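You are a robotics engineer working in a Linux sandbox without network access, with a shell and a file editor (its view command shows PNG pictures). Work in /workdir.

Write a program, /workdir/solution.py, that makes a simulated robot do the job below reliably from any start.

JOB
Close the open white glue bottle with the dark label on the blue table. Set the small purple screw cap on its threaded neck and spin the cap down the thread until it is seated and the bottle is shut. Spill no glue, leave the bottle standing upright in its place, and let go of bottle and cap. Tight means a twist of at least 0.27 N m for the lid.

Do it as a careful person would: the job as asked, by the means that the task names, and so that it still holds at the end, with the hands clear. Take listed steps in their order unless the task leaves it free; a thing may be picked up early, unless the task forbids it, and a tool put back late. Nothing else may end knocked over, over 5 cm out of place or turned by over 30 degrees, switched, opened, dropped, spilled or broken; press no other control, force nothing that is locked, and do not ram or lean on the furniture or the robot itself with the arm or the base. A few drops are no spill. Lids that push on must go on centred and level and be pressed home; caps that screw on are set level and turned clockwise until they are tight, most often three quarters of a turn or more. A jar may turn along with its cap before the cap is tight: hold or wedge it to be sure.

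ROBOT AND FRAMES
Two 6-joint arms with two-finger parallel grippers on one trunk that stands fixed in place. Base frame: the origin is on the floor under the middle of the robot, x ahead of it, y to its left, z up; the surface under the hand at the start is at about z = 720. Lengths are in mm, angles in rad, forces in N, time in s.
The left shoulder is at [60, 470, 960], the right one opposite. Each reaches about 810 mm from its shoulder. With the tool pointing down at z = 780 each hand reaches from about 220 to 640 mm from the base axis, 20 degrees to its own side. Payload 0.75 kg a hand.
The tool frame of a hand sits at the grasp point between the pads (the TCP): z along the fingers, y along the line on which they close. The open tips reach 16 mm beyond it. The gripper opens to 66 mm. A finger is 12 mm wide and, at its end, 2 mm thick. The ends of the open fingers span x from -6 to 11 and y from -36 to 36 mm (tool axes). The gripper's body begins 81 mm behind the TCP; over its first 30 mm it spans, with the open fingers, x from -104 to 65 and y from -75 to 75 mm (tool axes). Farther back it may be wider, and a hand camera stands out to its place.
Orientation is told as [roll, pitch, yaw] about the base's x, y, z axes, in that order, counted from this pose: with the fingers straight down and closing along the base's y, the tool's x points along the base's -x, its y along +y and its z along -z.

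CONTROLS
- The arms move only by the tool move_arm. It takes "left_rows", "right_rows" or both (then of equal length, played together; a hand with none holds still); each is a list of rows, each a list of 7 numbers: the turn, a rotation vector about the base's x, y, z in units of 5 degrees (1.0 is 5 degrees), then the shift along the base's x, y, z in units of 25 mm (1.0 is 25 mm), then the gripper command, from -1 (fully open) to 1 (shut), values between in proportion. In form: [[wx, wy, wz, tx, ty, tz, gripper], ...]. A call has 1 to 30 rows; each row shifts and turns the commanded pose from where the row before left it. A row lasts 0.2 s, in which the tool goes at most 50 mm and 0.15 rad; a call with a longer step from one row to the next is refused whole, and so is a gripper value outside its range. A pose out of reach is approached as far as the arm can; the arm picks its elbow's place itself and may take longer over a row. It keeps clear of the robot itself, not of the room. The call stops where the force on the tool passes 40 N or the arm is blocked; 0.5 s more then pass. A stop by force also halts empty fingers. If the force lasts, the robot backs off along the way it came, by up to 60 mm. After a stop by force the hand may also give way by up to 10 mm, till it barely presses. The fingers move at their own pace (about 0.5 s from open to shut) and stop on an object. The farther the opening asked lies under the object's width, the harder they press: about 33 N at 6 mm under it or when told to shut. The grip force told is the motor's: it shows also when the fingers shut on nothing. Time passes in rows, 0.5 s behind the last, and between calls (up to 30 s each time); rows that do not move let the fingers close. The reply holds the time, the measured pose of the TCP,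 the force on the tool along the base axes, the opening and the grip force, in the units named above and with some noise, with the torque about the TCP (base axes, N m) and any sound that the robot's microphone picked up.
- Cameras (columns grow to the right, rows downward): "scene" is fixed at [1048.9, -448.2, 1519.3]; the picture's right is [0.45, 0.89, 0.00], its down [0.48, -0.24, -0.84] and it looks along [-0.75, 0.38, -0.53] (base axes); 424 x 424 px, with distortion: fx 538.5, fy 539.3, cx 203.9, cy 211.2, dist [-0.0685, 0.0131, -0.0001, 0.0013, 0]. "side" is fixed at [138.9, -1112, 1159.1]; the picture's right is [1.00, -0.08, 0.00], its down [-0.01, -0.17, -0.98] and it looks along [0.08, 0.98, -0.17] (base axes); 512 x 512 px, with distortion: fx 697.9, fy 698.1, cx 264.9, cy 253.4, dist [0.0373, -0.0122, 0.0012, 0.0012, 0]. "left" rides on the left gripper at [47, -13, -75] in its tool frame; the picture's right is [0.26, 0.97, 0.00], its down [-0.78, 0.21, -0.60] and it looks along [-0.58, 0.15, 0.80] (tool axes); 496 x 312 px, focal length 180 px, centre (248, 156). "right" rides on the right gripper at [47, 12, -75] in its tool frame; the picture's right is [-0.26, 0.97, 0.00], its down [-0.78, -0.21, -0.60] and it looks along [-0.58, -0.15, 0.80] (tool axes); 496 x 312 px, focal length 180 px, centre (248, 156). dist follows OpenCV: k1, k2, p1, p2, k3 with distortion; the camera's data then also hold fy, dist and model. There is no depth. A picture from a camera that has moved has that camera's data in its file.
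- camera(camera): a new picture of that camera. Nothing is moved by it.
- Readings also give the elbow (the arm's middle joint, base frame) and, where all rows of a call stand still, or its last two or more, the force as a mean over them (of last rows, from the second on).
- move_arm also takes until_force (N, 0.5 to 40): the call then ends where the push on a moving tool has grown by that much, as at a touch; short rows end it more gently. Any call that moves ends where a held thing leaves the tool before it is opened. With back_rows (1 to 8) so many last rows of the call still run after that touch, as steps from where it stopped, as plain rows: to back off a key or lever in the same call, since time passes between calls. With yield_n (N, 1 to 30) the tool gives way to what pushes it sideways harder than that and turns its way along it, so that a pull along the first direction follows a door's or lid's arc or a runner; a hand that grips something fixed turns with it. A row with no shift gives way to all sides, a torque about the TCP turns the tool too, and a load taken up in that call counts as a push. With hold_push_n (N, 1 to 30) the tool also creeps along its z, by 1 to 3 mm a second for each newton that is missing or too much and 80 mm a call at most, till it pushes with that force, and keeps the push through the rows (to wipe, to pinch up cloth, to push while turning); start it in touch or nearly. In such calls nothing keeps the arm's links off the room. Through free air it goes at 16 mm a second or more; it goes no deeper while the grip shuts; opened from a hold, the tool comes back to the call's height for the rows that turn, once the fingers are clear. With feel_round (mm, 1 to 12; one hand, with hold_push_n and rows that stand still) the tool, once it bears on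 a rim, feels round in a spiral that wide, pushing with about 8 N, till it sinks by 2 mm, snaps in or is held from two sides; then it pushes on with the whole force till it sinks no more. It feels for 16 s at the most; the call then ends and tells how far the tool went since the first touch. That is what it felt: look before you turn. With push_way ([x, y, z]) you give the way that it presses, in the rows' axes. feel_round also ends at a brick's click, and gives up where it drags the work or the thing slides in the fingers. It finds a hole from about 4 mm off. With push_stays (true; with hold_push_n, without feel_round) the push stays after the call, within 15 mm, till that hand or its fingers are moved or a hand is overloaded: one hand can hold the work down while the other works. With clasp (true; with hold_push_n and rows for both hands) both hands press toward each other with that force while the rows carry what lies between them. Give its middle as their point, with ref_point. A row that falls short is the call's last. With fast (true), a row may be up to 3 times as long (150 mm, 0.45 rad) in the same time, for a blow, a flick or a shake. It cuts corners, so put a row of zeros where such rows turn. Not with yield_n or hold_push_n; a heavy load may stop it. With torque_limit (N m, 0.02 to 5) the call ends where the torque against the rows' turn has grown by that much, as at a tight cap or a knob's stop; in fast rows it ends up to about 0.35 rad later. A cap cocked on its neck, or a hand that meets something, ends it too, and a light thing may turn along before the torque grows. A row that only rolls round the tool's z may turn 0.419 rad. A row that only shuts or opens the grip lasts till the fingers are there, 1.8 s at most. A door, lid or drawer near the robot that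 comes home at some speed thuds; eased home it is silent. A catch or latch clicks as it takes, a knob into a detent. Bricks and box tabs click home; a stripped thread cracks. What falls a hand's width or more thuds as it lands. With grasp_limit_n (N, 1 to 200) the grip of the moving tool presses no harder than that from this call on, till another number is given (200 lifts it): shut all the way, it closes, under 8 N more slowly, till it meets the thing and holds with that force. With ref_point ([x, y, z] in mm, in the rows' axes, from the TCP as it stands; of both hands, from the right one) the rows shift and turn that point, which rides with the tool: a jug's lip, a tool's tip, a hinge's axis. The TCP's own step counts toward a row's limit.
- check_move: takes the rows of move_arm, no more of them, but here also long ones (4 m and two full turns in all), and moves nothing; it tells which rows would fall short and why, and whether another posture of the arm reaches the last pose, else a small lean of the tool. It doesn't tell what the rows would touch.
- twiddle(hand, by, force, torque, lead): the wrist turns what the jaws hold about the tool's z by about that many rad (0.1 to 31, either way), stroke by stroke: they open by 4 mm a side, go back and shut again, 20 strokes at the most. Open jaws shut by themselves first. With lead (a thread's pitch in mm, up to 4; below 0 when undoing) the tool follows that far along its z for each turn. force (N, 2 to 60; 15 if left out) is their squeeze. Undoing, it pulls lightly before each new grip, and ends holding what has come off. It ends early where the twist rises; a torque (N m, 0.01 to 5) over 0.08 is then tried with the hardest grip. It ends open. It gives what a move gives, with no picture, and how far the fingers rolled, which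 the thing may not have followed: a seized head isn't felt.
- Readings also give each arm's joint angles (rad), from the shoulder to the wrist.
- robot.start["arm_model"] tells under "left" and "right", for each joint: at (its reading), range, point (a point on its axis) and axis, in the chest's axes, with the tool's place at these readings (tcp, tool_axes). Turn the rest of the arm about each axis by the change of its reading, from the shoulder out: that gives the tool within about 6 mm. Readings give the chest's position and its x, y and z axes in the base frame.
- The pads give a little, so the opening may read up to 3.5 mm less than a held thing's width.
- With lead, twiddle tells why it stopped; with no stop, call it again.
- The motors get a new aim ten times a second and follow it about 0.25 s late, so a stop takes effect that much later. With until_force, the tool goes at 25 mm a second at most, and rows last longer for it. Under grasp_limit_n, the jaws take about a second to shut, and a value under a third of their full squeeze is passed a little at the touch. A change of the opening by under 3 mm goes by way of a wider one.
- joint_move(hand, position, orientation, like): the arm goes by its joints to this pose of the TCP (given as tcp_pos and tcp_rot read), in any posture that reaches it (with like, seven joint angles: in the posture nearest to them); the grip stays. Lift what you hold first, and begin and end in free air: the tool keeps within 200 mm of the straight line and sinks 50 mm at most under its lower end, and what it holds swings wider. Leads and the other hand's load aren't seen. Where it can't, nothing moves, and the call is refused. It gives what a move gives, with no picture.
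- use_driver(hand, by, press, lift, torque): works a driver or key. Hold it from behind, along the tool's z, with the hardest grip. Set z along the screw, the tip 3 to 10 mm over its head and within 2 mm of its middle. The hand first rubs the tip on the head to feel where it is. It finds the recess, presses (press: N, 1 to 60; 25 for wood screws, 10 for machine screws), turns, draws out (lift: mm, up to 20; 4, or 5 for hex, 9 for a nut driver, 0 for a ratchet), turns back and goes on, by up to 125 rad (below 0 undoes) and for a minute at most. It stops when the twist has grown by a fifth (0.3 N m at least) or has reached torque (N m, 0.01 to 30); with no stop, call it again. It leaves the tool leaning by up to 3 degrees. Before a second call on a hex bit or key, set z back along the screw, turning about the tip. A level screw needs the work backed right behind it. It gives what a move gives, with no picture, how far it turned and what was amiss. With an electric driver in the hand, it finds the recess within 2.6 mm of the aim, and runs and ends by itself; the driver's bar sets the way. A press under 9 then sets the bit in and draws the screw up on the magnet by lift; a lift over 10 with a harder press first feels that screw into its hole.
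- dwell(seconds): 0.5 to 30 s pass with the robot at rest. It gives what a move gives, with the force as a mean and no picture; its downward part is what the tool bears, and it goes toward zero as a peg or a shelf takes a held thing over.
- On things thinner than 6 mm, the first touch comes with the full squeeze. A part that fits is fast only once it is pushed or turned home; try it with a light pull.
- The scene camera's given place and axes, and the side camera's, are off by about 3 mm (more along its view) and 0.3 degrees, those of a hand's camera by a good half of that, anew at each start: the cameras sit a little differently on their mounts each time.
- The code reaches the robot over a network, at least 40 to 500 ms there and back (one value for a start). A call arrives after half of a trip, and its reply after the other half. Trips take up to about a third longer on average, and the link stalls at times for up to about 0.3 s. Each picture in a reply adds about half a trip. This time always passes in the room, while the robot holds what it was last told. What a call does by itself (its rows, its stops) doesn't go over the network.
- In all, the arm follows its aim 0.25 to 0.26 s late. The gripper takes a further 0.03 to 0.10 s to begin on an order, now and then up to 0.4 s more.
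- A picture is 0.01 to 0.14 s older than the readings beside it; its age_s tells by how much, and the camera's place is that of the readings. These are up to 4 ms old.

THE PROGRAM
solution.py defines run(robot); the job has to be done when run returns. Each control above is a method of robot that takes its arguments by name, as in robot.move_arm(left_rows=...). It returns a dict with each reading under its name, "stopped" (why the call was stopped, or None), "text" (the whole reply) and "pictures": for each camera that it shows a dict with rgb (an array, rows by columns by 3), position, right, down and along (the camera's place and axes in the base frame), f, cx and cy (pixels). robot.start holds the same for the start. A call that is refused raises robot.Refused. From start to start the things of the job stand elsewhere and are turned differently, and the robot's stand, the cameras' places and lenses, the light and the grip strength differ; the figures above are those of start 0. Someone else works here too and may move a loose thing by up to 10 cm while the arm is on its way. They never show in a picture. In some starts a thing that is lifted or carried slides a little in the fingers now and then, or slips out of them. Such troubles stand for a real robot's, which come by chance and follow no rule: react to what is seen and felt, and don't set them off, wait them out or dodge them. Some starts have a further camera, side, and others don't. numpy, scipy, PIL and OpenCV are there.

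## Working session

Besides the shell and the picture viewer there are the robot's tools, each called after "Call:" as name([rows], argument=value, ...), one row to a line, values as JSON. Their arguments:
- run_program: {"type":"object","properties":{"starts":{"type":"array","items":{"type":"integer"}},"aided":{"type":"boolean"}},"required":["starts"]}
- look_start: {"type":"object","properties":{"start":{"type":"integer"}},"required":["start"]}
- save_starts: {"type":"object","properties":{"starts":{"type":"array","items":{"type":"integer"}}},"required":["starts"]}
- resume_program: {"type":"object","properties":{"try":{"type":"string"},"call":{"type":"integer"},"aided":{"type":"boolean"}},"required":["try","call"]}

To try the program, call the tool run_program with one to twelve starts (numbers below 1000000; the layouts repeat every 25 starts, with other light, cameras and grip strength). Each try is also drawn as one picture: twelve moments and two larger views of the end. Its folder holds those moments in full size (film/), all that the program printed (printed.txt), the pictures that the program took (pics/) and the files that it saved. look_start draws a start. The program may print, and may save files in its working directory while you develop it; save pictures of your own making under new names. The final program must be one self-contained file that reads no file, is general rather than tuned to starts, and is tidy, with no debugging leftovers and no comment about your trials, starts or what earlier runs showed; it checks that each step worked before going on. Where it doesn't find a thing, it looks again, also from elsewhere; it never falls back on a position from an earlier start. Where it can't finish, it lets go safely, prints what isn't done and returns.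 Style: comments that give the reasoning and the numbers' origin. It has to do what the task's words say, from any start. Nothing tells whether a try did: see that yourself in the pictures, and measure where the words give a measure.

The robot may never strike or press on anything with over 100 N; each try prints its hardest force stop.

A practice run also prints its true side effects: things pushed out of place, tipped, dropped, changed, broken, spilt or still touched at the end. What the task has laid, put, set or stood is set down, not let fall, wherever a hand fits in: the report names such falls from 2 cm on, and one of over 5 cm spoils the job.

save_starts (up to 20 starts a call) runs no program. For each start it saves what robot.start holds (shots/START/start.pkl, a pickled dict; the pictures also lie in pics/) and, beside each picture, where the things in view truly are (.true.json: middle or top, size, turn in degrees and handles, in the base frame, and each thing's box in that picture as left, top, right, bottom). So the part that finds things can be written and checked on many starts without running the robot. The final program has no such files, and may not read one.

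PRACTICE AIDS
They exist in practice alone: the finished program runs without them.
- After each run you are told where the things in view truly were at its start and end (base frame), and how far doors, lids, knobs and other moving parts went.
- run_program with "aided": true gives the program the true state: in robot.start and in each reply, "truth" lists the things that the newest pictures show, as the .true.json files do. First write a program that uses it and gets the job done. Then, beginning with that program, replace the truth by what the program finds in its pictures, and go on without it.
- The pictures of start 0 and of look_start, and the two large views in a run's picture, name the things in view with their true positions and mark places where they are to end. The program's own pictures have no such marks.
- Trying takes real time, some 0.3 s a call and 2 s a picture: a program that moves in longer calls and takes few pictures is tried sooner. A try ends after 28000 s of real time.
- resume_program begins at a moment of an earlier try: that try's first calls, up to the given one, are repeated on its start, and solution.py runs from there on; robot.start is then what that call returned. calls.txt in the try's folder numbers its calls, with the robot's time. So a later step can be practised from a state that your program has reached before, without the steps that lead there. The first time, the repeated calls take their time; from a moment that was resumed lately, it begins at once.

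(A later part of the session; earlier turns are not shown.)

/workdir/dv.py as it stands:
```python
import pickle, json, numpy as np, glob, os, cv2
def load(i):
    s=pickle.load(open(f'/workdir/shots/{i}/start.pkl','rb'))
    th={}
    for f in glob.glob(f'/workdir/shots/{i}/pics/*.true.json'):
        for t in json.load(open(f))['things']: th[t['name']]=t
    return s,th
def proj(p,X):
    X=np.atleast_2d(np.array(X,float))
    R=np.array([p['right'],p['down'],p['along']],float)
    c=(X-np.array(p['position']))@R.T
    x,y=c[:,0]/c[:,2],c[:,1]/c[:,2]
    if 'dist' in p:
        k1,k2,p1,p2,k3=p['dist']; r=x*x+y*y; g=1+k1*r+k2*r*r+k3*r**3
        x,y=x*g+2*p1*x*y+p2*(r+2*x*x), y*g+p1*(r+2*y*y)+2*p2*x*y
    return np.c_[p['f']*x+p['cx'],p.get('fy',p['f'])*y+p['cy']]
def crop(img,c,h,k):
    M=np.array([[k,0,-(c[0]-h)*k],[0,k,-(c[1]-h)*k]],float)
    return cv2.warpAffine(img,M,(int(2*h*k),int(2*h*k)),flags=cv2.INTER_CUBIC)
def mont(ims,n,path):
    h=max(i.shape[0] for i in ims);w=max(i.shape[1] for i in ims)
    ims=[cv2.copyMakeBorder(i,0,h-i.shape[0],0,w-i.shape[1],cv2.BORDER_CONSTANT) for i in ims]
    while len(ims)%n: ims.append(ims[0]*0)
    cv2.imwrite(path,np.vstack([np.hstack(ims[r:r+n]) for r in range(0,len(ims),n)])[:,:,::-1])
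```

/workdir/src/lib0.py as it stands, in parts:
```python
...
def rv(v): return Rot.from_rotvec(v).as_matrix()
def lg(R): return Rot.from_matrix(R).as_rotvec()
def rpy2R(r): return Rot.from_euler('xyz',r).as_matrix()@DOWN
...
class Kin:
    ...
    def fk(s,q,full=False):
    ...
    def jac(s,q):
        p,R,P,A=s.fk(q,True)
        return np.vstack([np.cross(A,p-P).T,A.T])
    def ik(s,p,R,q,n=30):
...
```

Call:
run_program(starts=[22,1,10], aided=true)

```text
start 22: the program ran to its end; ended at 86 s after 69 calls; force stops 0; side effects: none; picture: runs/004_start22/film.png
truly, at the start (base frame, mm): glue bottle middle [338.0, -10.0, 806.0], turned 89.0 degrees; cleaner spray trigger middle [520.0, -289.0, 900.0], turned to -0.0 degrees (shut 0.0, open 20.0); lid middle [410.0, -20.0, 735.0], turned -180.0 degrees; cleaner spray middle [520.0, -320.0, 832.0], turned -90.0 degrees
truly, at the end (base frame, mm): glue bottle middle [338.0, -10.0, 806.0], turned 89.0 degrees; cleaner spray trigger middle [520.0, -289.0, 900.0], turned to -0.0 degrees (shut 0.0, open 20.0); cleaner spray middle [520.0, -320.0, 832.0], turned -90.0 degrees; bar of soap middle [510.0, -445.0, 735.0], turned -90.0 degrees
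truly, parts that move: cleaner spray trigger turns from 0 (shut) to 20 (open) degrees: -0 at the start, -0 to -0 on the way, -0 at the end
0.0, 806.0], 89.0, 0)]
 t 49.6 [328.9, 31.9, 1081.3] [-0.002, 0.0, -0.002] F [-2.3, 5.4, 0.1] [-0.25, -0.07, -0.09] w 66.0 0.1 [([410.0, -20.0, 735.0], -180.0, 0), ([338.0, -10.0, 806.0], 89.0, 0)]
 t 52.0 [421.5, 117.4, 1063.3] [0.023, 0.026, 0.0] F [23.2, -23.1, 11.7] [0.34, 0.26, 0.06] w 66.0 0.0 [([410.0, -20.0, 735.0], -180.0, 0), ([338.0, -10.0, 806.0], 89.0, 0)]
 t 53.9 [418.4, 120.9, 983.6] [0.023, 0.026, 0.0] F [18.4, -19.0, 4.4] [0.31, 0.26, -0.01] w 66.0 0.2 [([410.0, -20.0, 735.0], -180.0, 0), ([338.0, -10.0, 806.0], 89.0, 0)]
 t 55.8 [329.4, 121.6, 989.4] [0.021, 0.019, 0.0] F [12.6, -15.8, 2.8] [0.29, 0.31, -0.02] w 66.0 0.0 [([410.0, -20.0, 735.0], -180.0, 0), ([338.0, -10.0, 806.0], 89.0, 0)]
 t 57.6 [329.8, 120.6, 1074.6] [0.007, 0.009, 0.0] F [-3.5, 5.4, -5.9] [-0.22, -0.11, 0.01] w 66.0 0.2 [([410.0, -20.0, 735.0], -180.0, 0), ([338.0, -10.0, 806.0], 89.0, 0)]
 t 60.3 [328.3, 120.2, 1076.4] [-0.018, 0.016, -0.787] F [-4.2, 6.2, -6.6] [-0.26, -0.31, 0.04] w 66.0 0.1 [([410.0, -20.0, 735.0], -180.0, 0), ([338.0, -10.0, 806.0], 89.0, 0)]
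 t 63.0 [328.2, 122.1, 1082.6] [-0.026, 0.005, -1.565] F [-12.0, 15.0, -10.0] [-0.25, -0.29, 0.03] w 66.0 0.0 [([410.0, -20.0, 735.0], -180.0, 0), ([338.0, -10.0, 806.0], 89.0, 0)]
 t 66.1 [328.3, 122.5, 1083.0] [-0.031, -0.014, -2.609] F [-10.5, 14.0, -8.8] [-0.35, -0.24, 0.0] w 66.0 0.1 [([410.0, -20.0, 735.0], -180.0, 0), ([338.0, -10.0, 806.0], 89.0, 0)]
 t 69.1 [328.7, 119.9, 1077.5] [-0.033, 0.008, -1.579] F [7.1, -10.4, 7.4] [0.33, 0.17, -0.02] w 66.0 0.1 [([410.0, -20.0, 735.0], -180.0, 0), ([338.0, -10.0, 806.0], 89.0, 0)]
 t 71.8 [329.8, 119.0, 1070.9] [-0.014, 0.028, -0.791] F [10.2, -12.7, 6.0] [0.22, 0.22, -0.03] w 66.0 0.0 [([410.0, -20.0, 735.0], -180.0, 0), ([338.0, -10.0, 806.0], 89.0, 0)]
 t 73.7 [329.1, 119.3, 1081.7] [-0.018, 0.29, -0.789] F [-19.1, 23.4, -17.5] [-1.27, -1.09, 0.1] w 66.0 0.1 [([410.0, -20.0, 735.0], -180.0, 0), ([338.0, -10.0, 806.0], 89.0, 0)]
 t 76.3 [398.2, 81.5, 1005.5] [-0.016, -0.443, -0.785] F [11.6, -15.0, 2.2] [0.35, 0.22, 0.01] w 66.0 0.1 [([410.0, -20.0, 735.0], -180.0, 0), ([338.0, -10.0, 806.0], 89.0, 0)]
 t 78.9 [397.8, 83.7, 1020.8] [0.412, -0.039, -0.805] F [-8.3, 15.5, -4.9] [-0.23, -0.06, -0.06] w 66.0 0.0 [([410.0, -20.0, 735.0], -180.0, 0), ([338.0, -10.0, 806.0], 89.0, 0)]
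 t 81.8 [399.4, 81.0, 1007.1] [-0.456, -0.012, -0.757] F [14.8, -13.1, 3.6] [-0.02, -0.17, 0.12] w 66.0 0.1 [([410.0, -20.0, 735.0], -180.0, 0), ([338.0, -10.0, 806.0], 89.0, 0)]

start 1: the program ran to its end; ended at 84 s after 69 calls; force stops 0; side effects: none; picture: runs/004_start1/film.png
truly, at the start (base frame, mm): glue bottle middle [463.0, 99.0, 806.0], turned 10.0 degrees; lid middle [460.0, -120.0, 735.0], turned 180.0 degrees
truly, at the end (base frame, mm): glue bottle middle [463.0, 99.0, 806.0], turned 10.0 degrees; cleaner spray trigger middle [570.0, -390.0, 900.0], turned to -0.0 degrees (shut 0.0, open 20.0); cleaner spray middle [570.0, -420.0, 832.0], turned -90.0 degrees
truly, parts that move: cleaner spray trigger turns from 0 (shut) to 20 (open) degrees: -0 at the start, -0 to -0 on the way, -0 at the end
.0, 0), ([463.0, 99.0, 806.0], 10.0, 0)]
 t 48.6 [330.7, 32.6, 1079.5] [0.002, -0.002, 0.0] F [-5.5, 10.5, -4.3] [-0.4, -0.13, -0.1] w 66.0 0.1 [([460.0, -120.0, 735.0], 180.0, 0), ([463.0, 99.0, 806.0], 10.0, 0)]
 t 50.8 [421.7, 118.5, 1062.7] [0.025, 0.021, 0.002] F [18.2, -16.4, 8.3] [0.26, 0.14, 0.06] w 66.0 0.1 [([460.0, -120.0, 735.0], 180.0, 0), ([463.0, 99.0, 806.0], 10.0, 0)]
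 t 52.6 [420.1, 120.4, 984.6] [0.024, 0.023, 0.002] F [18.6, -19.6, 5.6] [0.39, 0.27, 0.03] w 66.0 0.0 [([460.0, -120.0, 735.0], 180.0, 0), ([463.0, 99.0, 806.0], 10.0, 0)]
 t 54.5 [330.7, 122.0, 987.6] [0.023, 0.014, 0.002] F [13.0, -15.8, 3.7] [0.37, 0.27, -0.04] w 66.0 0.0 [([460.0, -120.0, 735.0], 180.0, 0), ([463.0, 99.0, 806.0], 10.0, 0)]
 t 56.3 [331.1, 121.9, 1073.8] [0.013, 0.005, 0.004] F [-6.2, 8.6, -9.9] [-0.35, -0.28, -0.06] w 66.0 0.0 [([460.0, -120.0, 735.0], 180.0, 0), ([463.0, 99.0, 806.0], 10.0, 0)]
 t 59.0 [329.9, 120.8, 1074.6] [-0.009, 0.012, -0.782] F [6.4, -8.2, 5.0] [-0.01, 0.15, -0.02] w 66.0 0.1 [([460.0, -120.0, 735.0], 180.0, 0), ([463.0, 99.0, 806.0], 10.0, 0)]
 t 61.6 [329.1, 121.9, 1078.2] [-0.023, 0.003, -1.566] F [-10.1, 12.1, -10.4] [-0.24, -0.34, 0.04] w 66.0 0.0 [([460.0, -120.0, 735.0], 180.0, 0), ([463.0, 99.0, 806.0], 10.0, 0)]
 t 64.6 [329.1, 122.9, 1081.3] [-0.026, -0.019, -2.618] F [-7.0, 7.5, -4.5] [0.07, 0.05, 0.02] w 66.0 0.1 [([460.0, -120.0, 735.0], 180.0, 0), ([463.0, 99.0, 806.0], 10.0, 0)]
 t 67.8 [330.2, 120.6, 1076.0] [-0.029, 0.003, -1.572] F [9.6, -11.2, 8.5] [0.33, 0.27, -0.08] w 66.0 0.0 [([460.0, -120.0, 735.0], 180.0, 0), ([463.0, 99.0, 806.0], 10.0, 0)]
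 t 70.5 [331.3, 120.5, 1072.2] [-0.012, 0.021, -0.786] F [6.6, -7.7, 3.1] [0.09, 0.17, -0.06] w 66.0 0.1 [([460.0, -120.0, 735.0], 180.0, 0), ([463.0, 99.0, 806.0], 10.0, 0)]
 t 72.3 [328.3, 121.9, 1080.9] [-0.012, 0.305, -0.786] F [-11.5, 12.5, -6.8] [-0.11, -0.21, 0.0] w 66.0 0.1 [([460.0, -120.0, 735.0], 180.0, 0), ([463.0, 99.0, 806.0], 10.0, 0)]
 t 75.0 [398.5, 82.3, 1004.4] [-0.009, -0.445, -0.791] F [12.4, -16.9, 3.1] [0.35, 0.4, 0.01] w 66.0 0.0 [([460.0, -120.0, 735.0], 180.0, 0), ([463.0, 99.0, 806.0], 10.0, 0)]
 t 77.4 [398.3, 84.1, 1018.4] [0.422, -0.033, -0.806] F [-12.1, 23.4, -9.6] [-0.42, -0.15, -0.19] w 66.0 0.1 [([460.0, -120.0, 735.0], 180.0, 0), ([463.0, 99.0, 806.0], 10.0, 0)]
 t 80.2 [400.4, 82.4, 1003.2] [-0.452, 0.0, -0.759] F [20.1, -16.3, 4.9] [0.34, 0.17, -0.15] w 66.0 0.1 [([460.0, -120.0, 735.0], 180.0, 0), ([463.0, 99.0, 806.0], 10.0, 0)]

start 10: the program ran to its end; ended at 96 s after 69 calls; force stops 0; side effects: none; picture: runs/004_start10/film.png
truly, at the start (base frame, mm): glue bottle middle [568.0, 71.0, 806.0], turned -41.0 degrees; lid middle [460.0, -70.0, 735.0], turned -180.0 degrees; cleaner spray trigger middle [570.0, -339.0, 900.0], turned to -0.0 degrees (shut 0.0, open 20.0); cleaner spray middle [570.0, -370.0, 832.0], turned -90.0 degrees
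truly, at the end (base frame, mm): glue bottle middle [568.0, 71.0, 806.0], turned -41.0 degrees; cleaner spray trigger middle [570.0, -339.0, 900.0], turned to -0.0 degrees (shut 0.0, open 20.0); cleaner spray middle [570.0, -370.0, 832.0], turned -90.0 degrees
truly, parts that move: cleaner spray trigger turns from 0 (shut) to 20 (open) degrees: -0 at the start, -0 to -0 on the way, -0 at the end
806.0], -41.0, 0)]
 t 55.4 [332.5, 33.5, 1080.8] [-0.002, -0.005, 0.0] F [-5.3, 10.4, -3.4] [-0.38, -0.11, -0.06] w 66.1 0.0 [([460.0, -70.0, 735.0], -180.0, 0), ([568.0, 71.0, 806.0], -41.0, 0)]
 t 58.0 [421.4, 120.2, 1064.4] [0.024, 0.02, 0.004] F [26.4, -26.9, 14.7] [0.35, 0.22, 0.09] w 66.1 0.0 [([460.0, -70.0, 735.0], -180.0, 0), ([568.0, 71.0, 806.0], -41.0, 0)]
 t 60.2 [419.0, 123.2, 983.0] [0.024, 0.02, 0.002] F [19.8, -20.1, 5.8] [0.39, 0.24, 0.04] w 66.1 0.1 [([460.0, -70.0, 735.0], -180.0, 0), ([568.0, 71.0, 806.0], -41.0, 0)]
 t 62.4 [330.7, 123.5, 988.2] [0.021, 0.014, 0.001] F [15.2, -17.9, 5.4] [0.31, 0.32, -0.02] w 66.1 0.0 [([460.0, -70.0, 735.0], -180.0, 0), ([568.0, 71.0, 806.0], -41.0, 0)]
 t 64.5 [331.7, 123.1, 1072.8] [0.014, 0.007, 0.003] F [-6.1, 9.4, -10.9] [-0.34, -0.2, 0.01] w 66.1 0.1 [([460.0, -70.0, 735.0], -180.0, 0), ([568.0, 71.0, 806.0], -41.0, 0)]
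 t 67.5 [330.2, 123.0, 1073.5] [-0.007, 0.019, -0.783] F [-7.4, 7.8, -9.3] [-0.27, -0.32, 0.02] w 66.1 0.1 [([460.0, -70.0, 735.0], -180.0, 0), ([568.0, 71.0, 806.0], -41.0, 0)]
 t 70.5 [329.3, 123.6, 1076.6] [-0.028, 0.005, -1.567] F [-7.8, 10.1, -8.9] [-0.1, -0.07, 0.06] w 66.1 0.1 [([460.0, -70.0, 735.0], -180.0, 0), ([568.0, 71.0, 806.0], -41.0, 0)]
 t 73.9 [329.8, 124.8, 1081.4] [-0.025, -0.014, -2.611] F [-9.9, 14.3, -9.1] [-0.3, -0.13, 0.03] w 66.1 0.1 [([460.0, -70.0, 735.0], -180.0, 0), ([568.0, 71.0, 806.0], -41.0, 0)]
 t 77.3 [330.1, 122.4, 1079.0] [-0.028, 0.002, -1.579] F [5.5, -7.0, 7.2] [0.39, 0.15, -0.02] w 66.1 0.1 [([460.0, -70.0, 735.0], -180.0, 0), ([568.0, 71.0, 806.0], -41.0, 0)]
 t 80.3 [331.5, 121.8, 1072.8] [-0.012, 0.017, -0.791] F [7.0, -7.6, 2.8] [-0.08, -0.04, -0.07] w 66.1 0.0 [([460.0, -70.0, 735.0], -180.0, 0), ([568.0, 71.0, 806.0], -41.0, 0)]
 t 82.5 [329.2, 124.2, 1081.0] [-0.009, 0.307, -0.786] F [-16.6, 18.5, -12.2] [-0.25, -0.38, 0.08] w 66.1 0.1 [([460.0, -70.0, 735.0], -180.0, 0), ([568.0, 71.0, 806.0], -41.0, 0)]
 t 85.5 [399.4, 82.6, 1004.8] [-0.014, -0.443, -0.791] F [13.6, -16.8, 4.1] [0.45, 0.2, -0.01] w 66.1 0.1 [([460.0, -70.0, 735.0], -180.0, 0), ([568.0, 71.0, 806.0], -41.0, 0)]
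 t 88.2 [399.3, 85.8, 1019.4] [0.421, -0.033, -0.807] F [-15.9, 24.4, -9.9] [-0.39, -0.13, -0.16] w 66.1 0.0 [([460.0, -70.0, 735.0], -180.0, 0), ([568.0, 71.0, 806.0], -41.0, 0)]
 t 91.4 [400.9, 83.2, 1007.0] [-0.445, -0.009, -0.764] F [19.1, -17.1, 5.4] [0.27, 0.11, -0.07] w 66.1 0.1 [([460.0, -70.0, 735.0], -180.0, 0), ([568.0, 71.0, 806.0], -41.0, 0)]
```

```bash
cd /workdir; cat > an1.py <<'E'
import sys; sys.path.insert(0,'src')
from lib0 import *
from dv import *
np.set_printoptions(precision=3,suppress=True,linewidth=200)
for run in ('004_start22','004_start1','004_start10'):
    L=pickle.load(open(f'runs/{run}/log.pkl','rb'))
    if run.endswith('22'): print(L[1][2]['text'])
    st=L[0][2]; h='right'; K=Kin(st,h)
    p=np.array(st[h+'_tcp_pos']);R=rpy2R(st[h+'_tcp_rot'])
    X=[];Y=[];E=[]
    for n,k,r in L[1:]:
        if n=='move_arm' and h+'_rows' in k:
            for row in k[h+'_rows']:
                p=p+np.array(row[3:6])*25;R=rv(np.radians(5)*np.array(row[:3]))@R
            q=np.array(r[h+'_joint angles'])[Kin.J]
            p1,R1=K.fk(q); E.append(np.r_[p1-r[h+'_tcp_pos'],lg(R1@rpy2R(r[h+'_tcp_rot']).T)])
            qc,_=K.ik(p,R,q)
            J=K.jac(q);J[:3]/=1000
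            tau=J.T@np.r_[r[h+'_mean force'],r[h+'_torque']]
            tau2=J.T@np.r_[r[h+'_contact_force'],r[h+'_torque']]
            X.append(qc-q);Y.append(tau2)
            if run.endswith('22'): print((qc-q)*1000,tau2)
    X=np.array(X)[:-1];Y=np.array(Y)[:-1]
    print('fk err',np.mean(E,0),np.std(E,0))
    for j in range(6):
        c=np.polyfit(Y[:,j],X[:,j],1);print(j,c*1000,1000*np.std(X[:,j]-np.polyval(c,Y[:,j])))
L=pickle.load(open(f'runs/004_start22/log.pkl','rb'))
mont([r['pictures']['right']['rgb'] for n,k,r in L if n=='camera' and k['camera']=='right'],4,'pics/a.png')
E
python3 an1.py
```

```text
t: 2.8
left_tcp_pos: [333.7, 377.8, 1100.3]
left_tcp_rot: [-0.005, 0.012, 0.0]
left_contact_force: [12.0, -6.1, 5.8]
left_torque: [-0.05, -0.46, 0.08]
left_gripper_width: 66.0
left_finger_force: 0.1
left_joint angles: [0.318, -0.22, 0.0, 1.676, 0.009, 1.696, 0.319]
left_elbow: [53.0, 471.6, 1266.1]
right_tcp_pos: [319.5, -153.0, 1032.6]
right_tcp_rot: [-0.01, 0.005, 0.002]
right_contact_force: [0.1, -0.8, -0.6]
right_torque: [0.16, -0.01, 0.02]
right_gripper_width: 66.0
right_finger_force: 0.1
right_joint angles: [0.887, 0.18, 0.0, 1.433, -0.002, 1.541, 0.885]
right_elbow: [131.0, -383.1, 1244.9]
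left joints allow a turn about the tool's z of: [3.316, -2.618]
chest position: [0.2, 0.0, 959.9]
chest axes: [[1.0, 0.0, 0.0], [0.0, 1.0, 0.0], [0.0, 0.0, 1.0]]
[ -3.233 -27.574  -2.534   2.508   0.285  -0.125] [ 0.351  3.069  2.52   0.093 -0.219  0.034]
[ 1.737  8.981 -9.465  2.596  4.566  7.933] [-0.691  2.77   6.984 -0.271  4.579 -0.027]Traceback (most recent call last):
  File "/workdir/an1.py", line 19, in <module>
    tau=J.T@np.r_[r[h+'_mean force'],r[h+'_torque']]
                  ~^^^^^^^^^^^^^^^^^
KeyError: 'right_mean force'
```

View /workdir/pics/a.png

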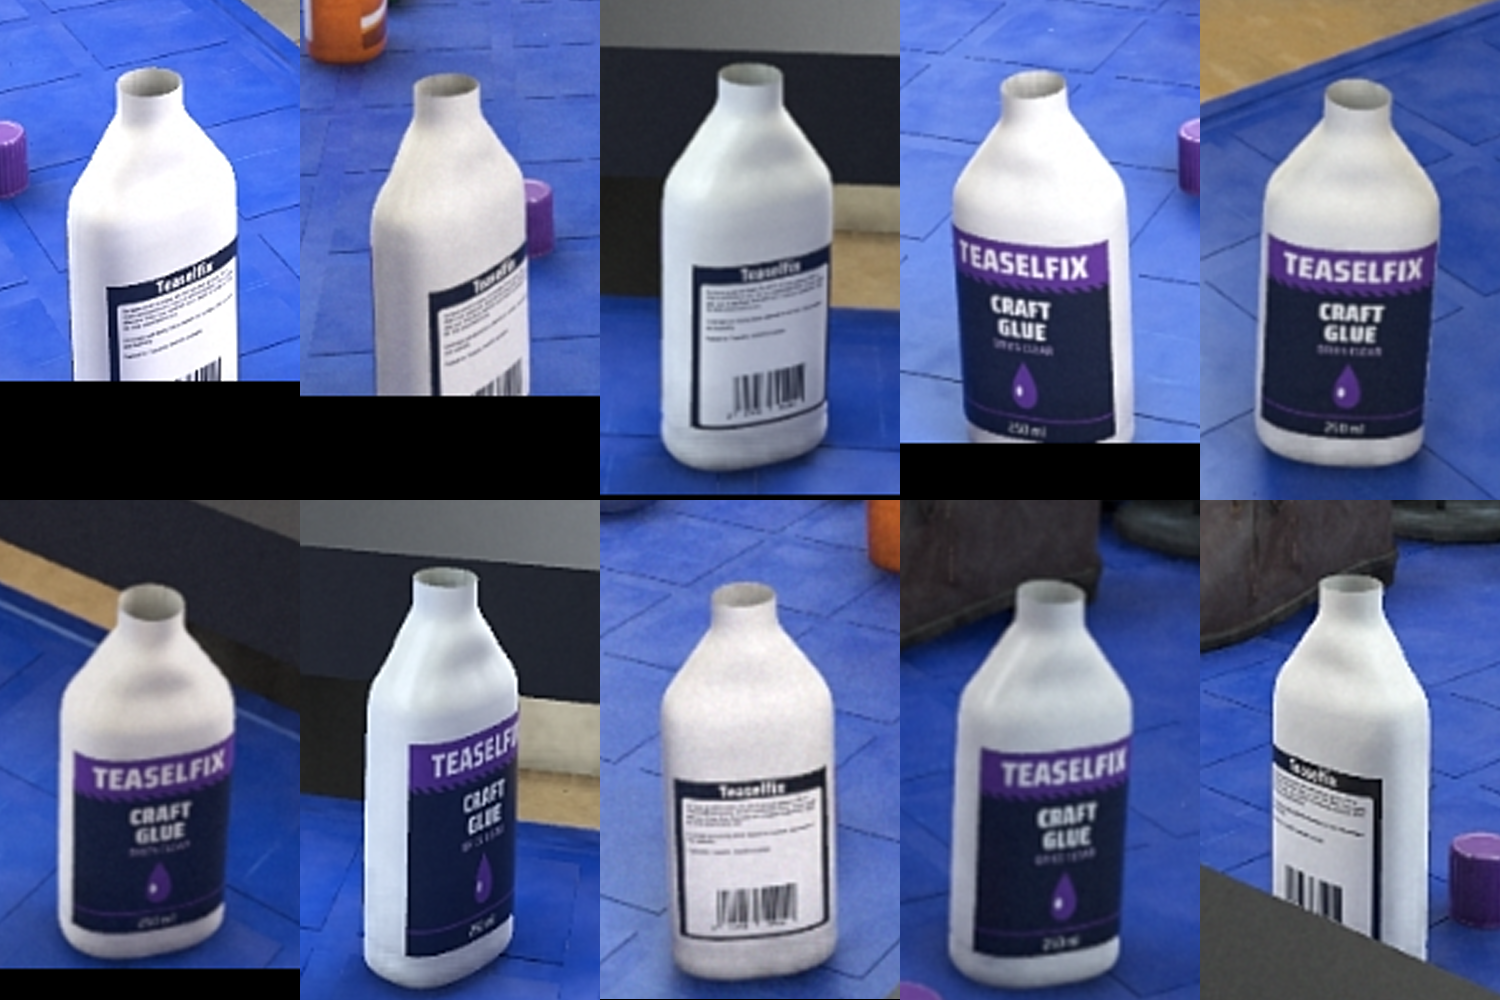

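```bash
cd /workdir; sed -i '/mean force/d' an1.py; python3 an1.py; cut -c1-110 runs/004_start22/printed.txt | head -20
```

```text
t: 2.8
left_tcp_pos: [333.7, 377.8, 1100.3]
left_tcp_rot: [-0.005, 0.012, 0.0]
left_contact_force: [12.0, -6.1, 5.8]
left_torque: [-0.05, -0.46, 0.08]
left_gripper_width: 66.0
left_finger_force: 0.1
left_joint angles: [0.318, -0.22, 0.0, 1.676, 0.009, 1.696, 0.319]
left_elbow: [53.0, 471.6, 1266.1]
right_tcp_pos: [319.5, -153.0, 1032.6]
right_tcp_rot: [-0.01, 0.005, 0.002]
right_contact_force: [0.1, -0.8, -0.6]
right_torque: [0.16, -0.01, 0.02]
right_gripper_width: 66.0
right_finger_force: 0.1
right_joint angles: [0.887, 0.18, 0.0, 1.433, -0.002, 1.541, 0.885]
right_elbow: [131.0, -383.1, 1244.9]
left joints allow a turn about the tool's z of: [3.316, -2.618]
chest position: [0.2, 0.0, 959.9]
chest axes: [[1.0, 0.0, 0.0], [0.0, 1.0, 0.0], [0.0, 0.0, 1.0]]
[ -3.233 -27.574  -2.534   2.508   0.285  -0.125] [ 0.351  3.069  2.52   0.093 -0.219  0.034]
[ 1.737  8.981 -9.465  2.596  4.566  7.933] [-0.691  2.77   6.984 -0.271  4.579 -0.027]
[ 22.335  17.509   0.      2.672 -15.599  28.742] [ 0.358  0.17   1.592  0.162  2.646 -0.018]
[  31.378   70.28  -180.613    2.555   79.271   32.708] [ 0.377 -1.391 -4.747  0.048 -5.038  0.081]
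[  31.378   41.835 -125.96     0.516   53.294   32.486] [ 0.111 -1.739 -7.12  -0.039 -5.424  0.041]
[ 31.737  37.891 -95.18    0.595  31.372  37.752] [-0.337 -0.364 -6.043 -0.148 -4.235 -0.043]
[  29.737   62.981 -123.465    0.596   44.566   35.933] [-0.138  2.93   4.077 -0.029  1.545 -0.04 ]
[  34.818   63.057 -110.582  -13.94    34.93    28.505] [-0.08  -0.464 -1.926 -0.091 -1.139  0.066]
[ 38.901  60.993 -89.482 -19.552  11.752  32.063] [-0.358 -0.187  0.963 -0.048  1.194  0.004]
[ 36.934  50.765 -75.128 -10.887 -10.11   26.83 ] [-0.171  0.466  2.561  0.008  2.072  0.017]
[ 38.901  50.993 -86.482 -19.552  13.752  43.063] [ 0.351 -1.744 -4.349  0.268 -2.54  -0.094]
[  36.818   51.057 -102.582  -11.94    28.93    39.505] [-0.196  0.758 -0.168  0.012 -0.762 -0.046]
[  28.694  216.762 -379.315   14.027  205.915   47.373] [ 0.457  2.734  6.166 -0.075  4.564  0.025]
[  37.384   55.432 -137.343  -29.825   96.968   47.4  ] [ 0.635 -0.152 -5.856  0.04  -3.896 -0.054]
[  38.932  140.801 -248.473   -8.319  127.472   81.34 ] [ 2.281  2.171  6.572 -0.757  5.01  -0.066]
[  22.161  198.283 -356.23   -24.112  195.872  -38.885] [-1.439  1.14   3.161  0.125  2.741 -0.034]
[ 78.039  24.102 -26.682   5.193  37.953  80.153] [ 0.248  0.019 -4.609  0.075 -3.377  0.038]
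fk err [ 0.14   0.106 -0.063  0.    -0.     0.   ] [0.232 0.196 0.338 0.001 0.001 0.001]
0 [ 4.406 28.246] 11.825907218918946
1 [ 6.987 64.313] 61.36006726814384
2 [  -4.816 -131.357] 105.66643429009535
3 [-9.213 -7.408] 11.546799165637559
4 [ 4.302 56.157] 64.63173355271377
5 [-107.796   29.127] 24.158318378803397
fk err [-0.193 -0.2    0.197  0.     0.    -0.   ] [0.237 0.294 0.316 0.001 0.001 0.001]
0 [ 5.7   27.098] 9.907955324591837
1 [13.872 86.415] 105.99177506739251
2 [  -7.506 -169.237] 203.03076897329254
3 [-36.841 -13.376] 13.849608513103416
4 [ 4.1   73.175] 113.82325284361379
5 [66.447 26.934] 25.73202103191972
fk err [-0.052  0.055 -0.015  0.    -0.    -0.   ] [0.164 0.206 0.298 0.001 0.001 0.001]
0 [ 4.552 25.04 ] 11.385819979332481
1 [15.908 70.189] 106.95577925792932
2 [ -12.117 -163.059] 199.02428886623036
3 [-20.258  -7.397] 13.564274074122059
4 [11.102 79.451] 108.88077295004697
5 [194.285  27.436] 23.565577404419145
 t 4.5 [331.4, -197.8, 1068.5] [-0.023, 0.019, 0.002] F [-1.4, 0.0, -9.2] [0.18, -0.33, -0.03] w 66.0 0.1 [([4
 t 6.5 [329.9, -101.9, 1080.9] [0.002, -0.003, 0.005] F [-13.3, -20.8, -13.4] [0.3, -0.19, 0.03] w 66.0 0.0 [(
 t 8.0 [330.6, -33.0, 1080.8] [0.0, -0.003, 0.005] F [-8.5, -12.5, -4.6] [0.34, -0.16, 0.02] w 66.0 0.1 [([410
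 t 10.3 [423.6, -118.9, 1064.3] [-0.023, 0.021, 0.0] F [18.2, 18.8, 8.4] [-0.16, 0.03, -0.08] w 66.0 0.0 [([41
 t 12.2 [421.1, -121.9, 984.1] [-0.023, 0.021, 0.0] F [20.8, 20.5, 5.6] [-0.33, 0.2, -0.04] w 66.0 0.0 [([410.
 t 14.0 [331.2, -122.5, 989.0] [-0.021, 0.016, 0.005] F [14.8, 17.6, 3.1] [-0.25, 0.23, 0.04] w 66.0 0.1 [([41
 t 15.9 [330.7, -121.4, 1071.8] [-0.014, 0.009, 0.005] F [-5.7, -8.0, -10.0] [0.33, -0.2, 0.04] w 66.0 0.1 [([
 t 18.6 [330.1, -121.3, 1075.7] [0.01, 0.016, 0.782] F [4.7, 6.0, 3.9] [-0.35, 0.16, -0.06] w 66.0 0.1 [([410.
 t 21.3 [330.3, -122.4, 1081.3] [0.026, 0.002, 1.567] F [-2.0, -3.9, 0.0] [-0.19, 0.3, 0.0] w 66.0 0.1 [([410.
 t 24.3 [330.4, -123.7, 1081.4] [0.031, -0.016, 2.609] F [-5.8, -8.0, -3.5] [-0.04, 0.15, -0.02] w 66.0 0.0 [(
 t 27.4 [331.2, -120.7, 1077.8] [0.03, 0.006, 1.58] F [8.6, 12.0, 8.7] [-0.23, 0.3, 0.1] w 66.0 0.0 [([410.0, 
 t 30.1 [332.2, -120.4, 1073.1] [0.011, 0.022, 0.789] F [2.0, 1.7, -1.6] [0.26, -0.06, 0.04] w 66.0 0.1 [([410
 t 32.0 [329.5, -122.8, 1081.7] [0.012, 0.303, 0.789] F [-19.8, -23.8, -15.7] [0.25, -0.34, -0.01] w 66.0 0.1 
 t 34.6 [400.3, -81.0, 1004.4] [0.01, -0.447, 0.787] F [13.7, 17.5, 2.9] [-0.34, 0.15, 0.0] w 66.0 0.0 [([410.
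 t 37.2 [397.6, -84.7, 1019.3] [0.447, -0.04, 0.766] F [-20.9, -16.8, -8.2] [0.1, -0.38, -0.1] w 66.0 0.0 [([4
 t 40.1 [398.5, -83.9, 1020.0] [-0.423, -0.035, 0.811] F [-6.3, -11.3, -3.4] [-0.12, 0.16, -0.05] w 66.0 0.1 [
 t 46.0 [328.1, 201.6, 1083.8] [-0.007, 0.0, 0.0] F [-10.3, 9.4, -7.8] [-0.16, -0.02, -0.04] w 66.0 0.1 [([410
 t 48.1 [329.3, 101.5, 1083.0] [-0.005, -0.002, 0.0] F [-11.1, 17.1, -10.4] [-0.41, -0.21, -0.05] w 66.0 0.0 [
 t 49.6 [328.9, 31.9, 1081.3] [-0.002, 0.0, -0.002] F [-2.3, 5.4, 0.1] [-0.25, -0.07, -0.09] w 66.0 0.1 [([410
 t 52.0 [421.5, 117.4, 1063.3] [0.023, 0.026, 0.0] F [23.2, -23.1, 11.7] [0.34, 0.26, 0.06] w 66.0 0.0 [([410.
```

View /workdir/pics/a.png

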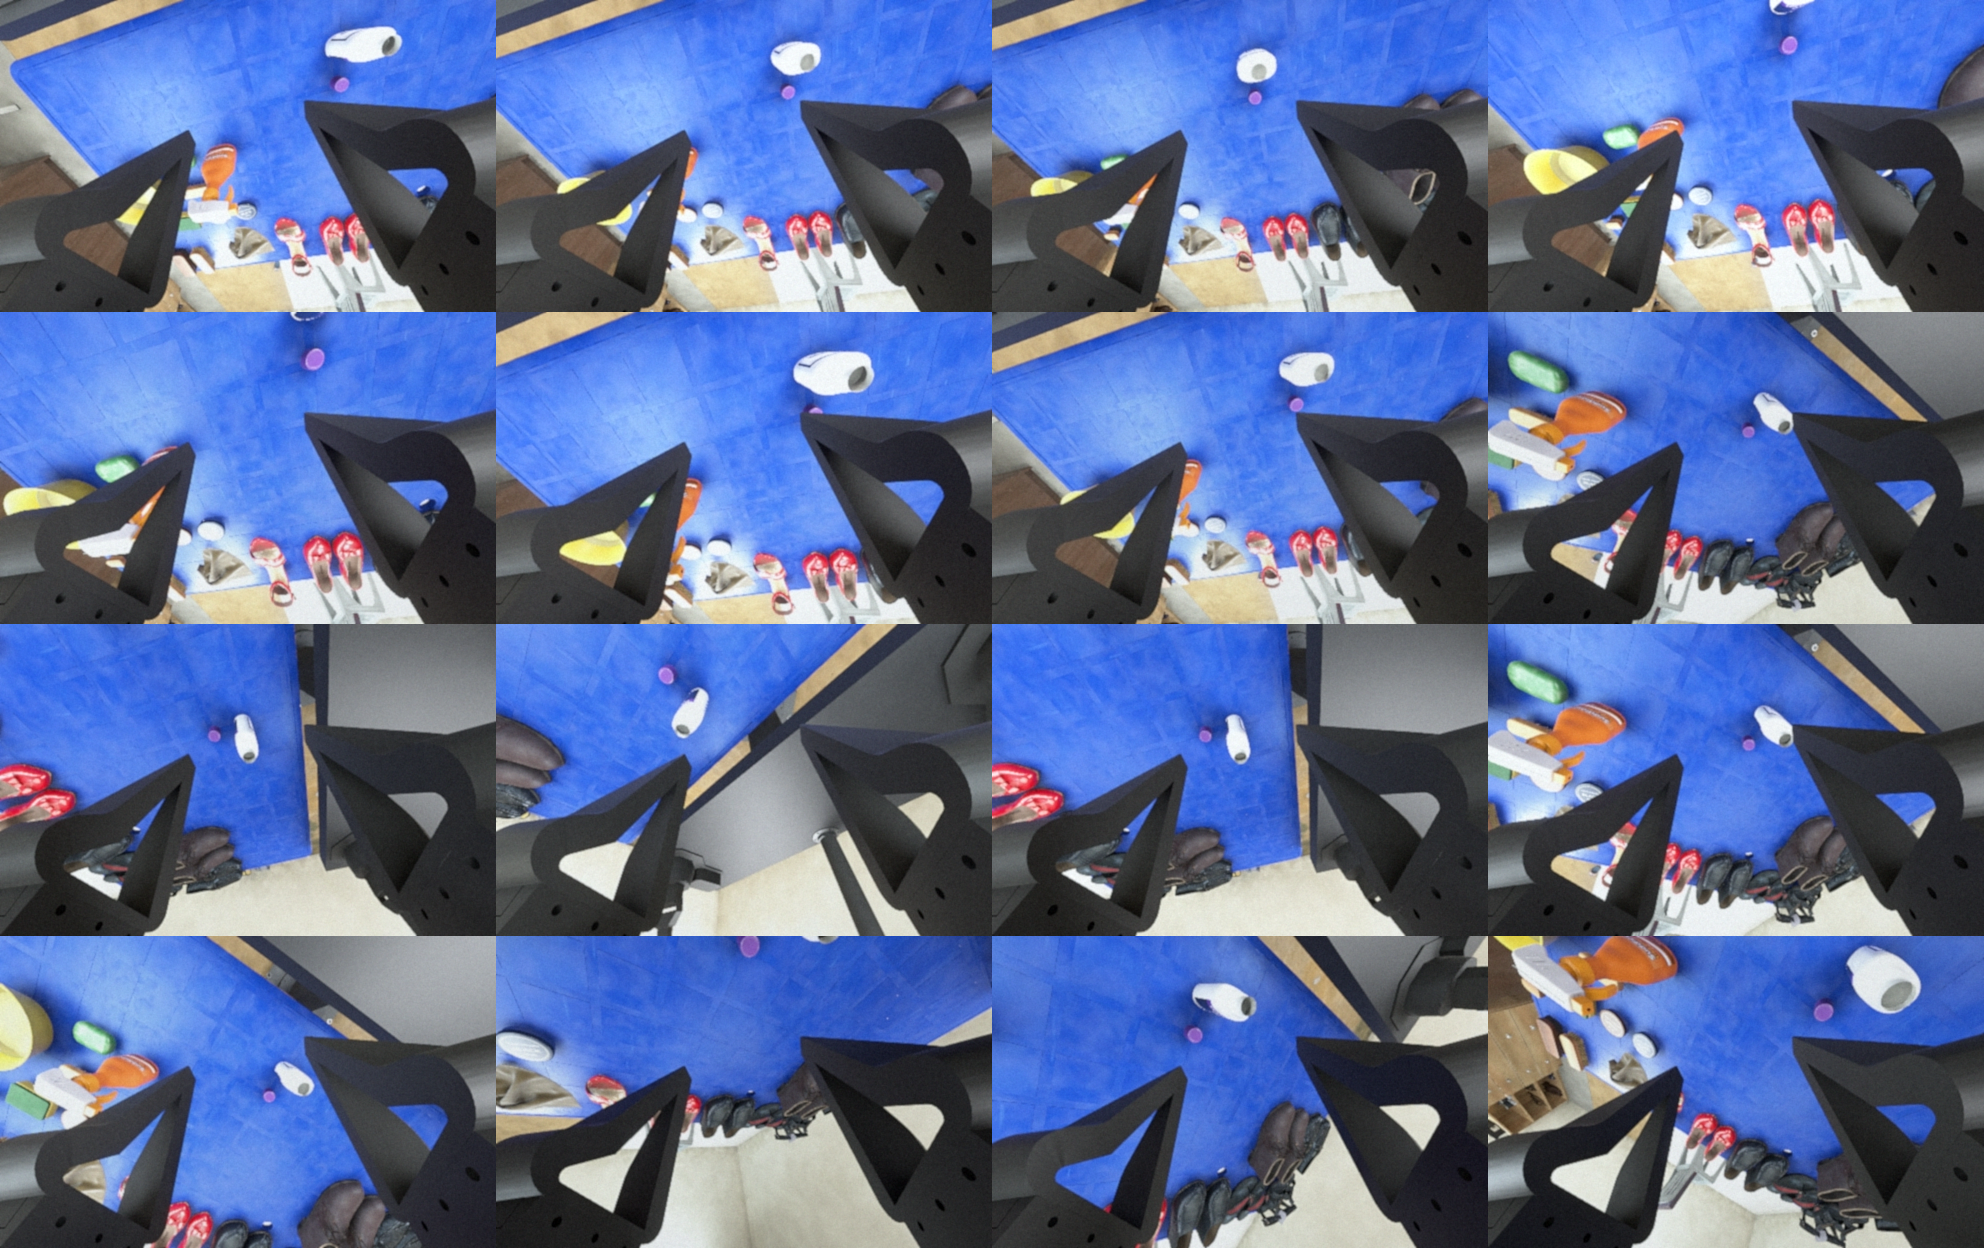

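```bash
cd /workdir; cat > an2.py <<'E'
import sys; sys.path.insert(0,'src')
from lib0 import *
from dv import *
S=2.0
xs=np.arange(200,800,S);ys=np.arange(-400,400,S)
G=np.stack(np.meshgrid(ys,xs),-1)[...,::-1]
P=np.c_[G.reshape(-1,2),np.full(G.shape[0]*G.shape[1],720.)]
def blue(rgb):
    f=cv2.GaussianBlur(rgb.astype(np.float32),(0,0),1)
    r,g,b=f[...,0],f[...,1],f[...,2]
    return (b-r>0.2*b+5)&(g>r-2)&(b>g+10)
def ortho(p):
    m=cv2.erode(blue(p['rgb']).astype(np.uint8),np.ones((5,5),np.uint8)).astype(np.float32)
    f=p['rgb'].astype(np.float32); g=np.log(f@np.array([.45,.45,.1],np.float32)+10)
    u=proj(p,P).reshape(G.shape).astype(np.float32)
    o=cv2.remap(g,u[...,0],u[...,1],cv2.INTER_LINEAR); w=(cv2.remap(m,u[...,0],u[...,1],cv2.INTER_LINEAR)>.99).astype(np.float32)
    bl=lambda s:cv2.GaussianBlur(o*w,(0,0),s)/(cv2.GaussianBlur(w,(0,0),s)+1e-6)
    return (bl(1.0)-bl(6))*w,w
if __name__=='__main__':
    ims=[]
    for i in (22,5,19,30):
        s,th=load(i)
        for c in ('scene','side','left','right'):
            o,w=ortho(s['pictures'][c]); ims.append(np.repeat(np.clip(128+o*1500,0,255).astype(np.uint8)[...,None],3,2))
    mont(ims,4,'pics/a.png')
E
python3 an2.py
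```

```text
(no output)
```

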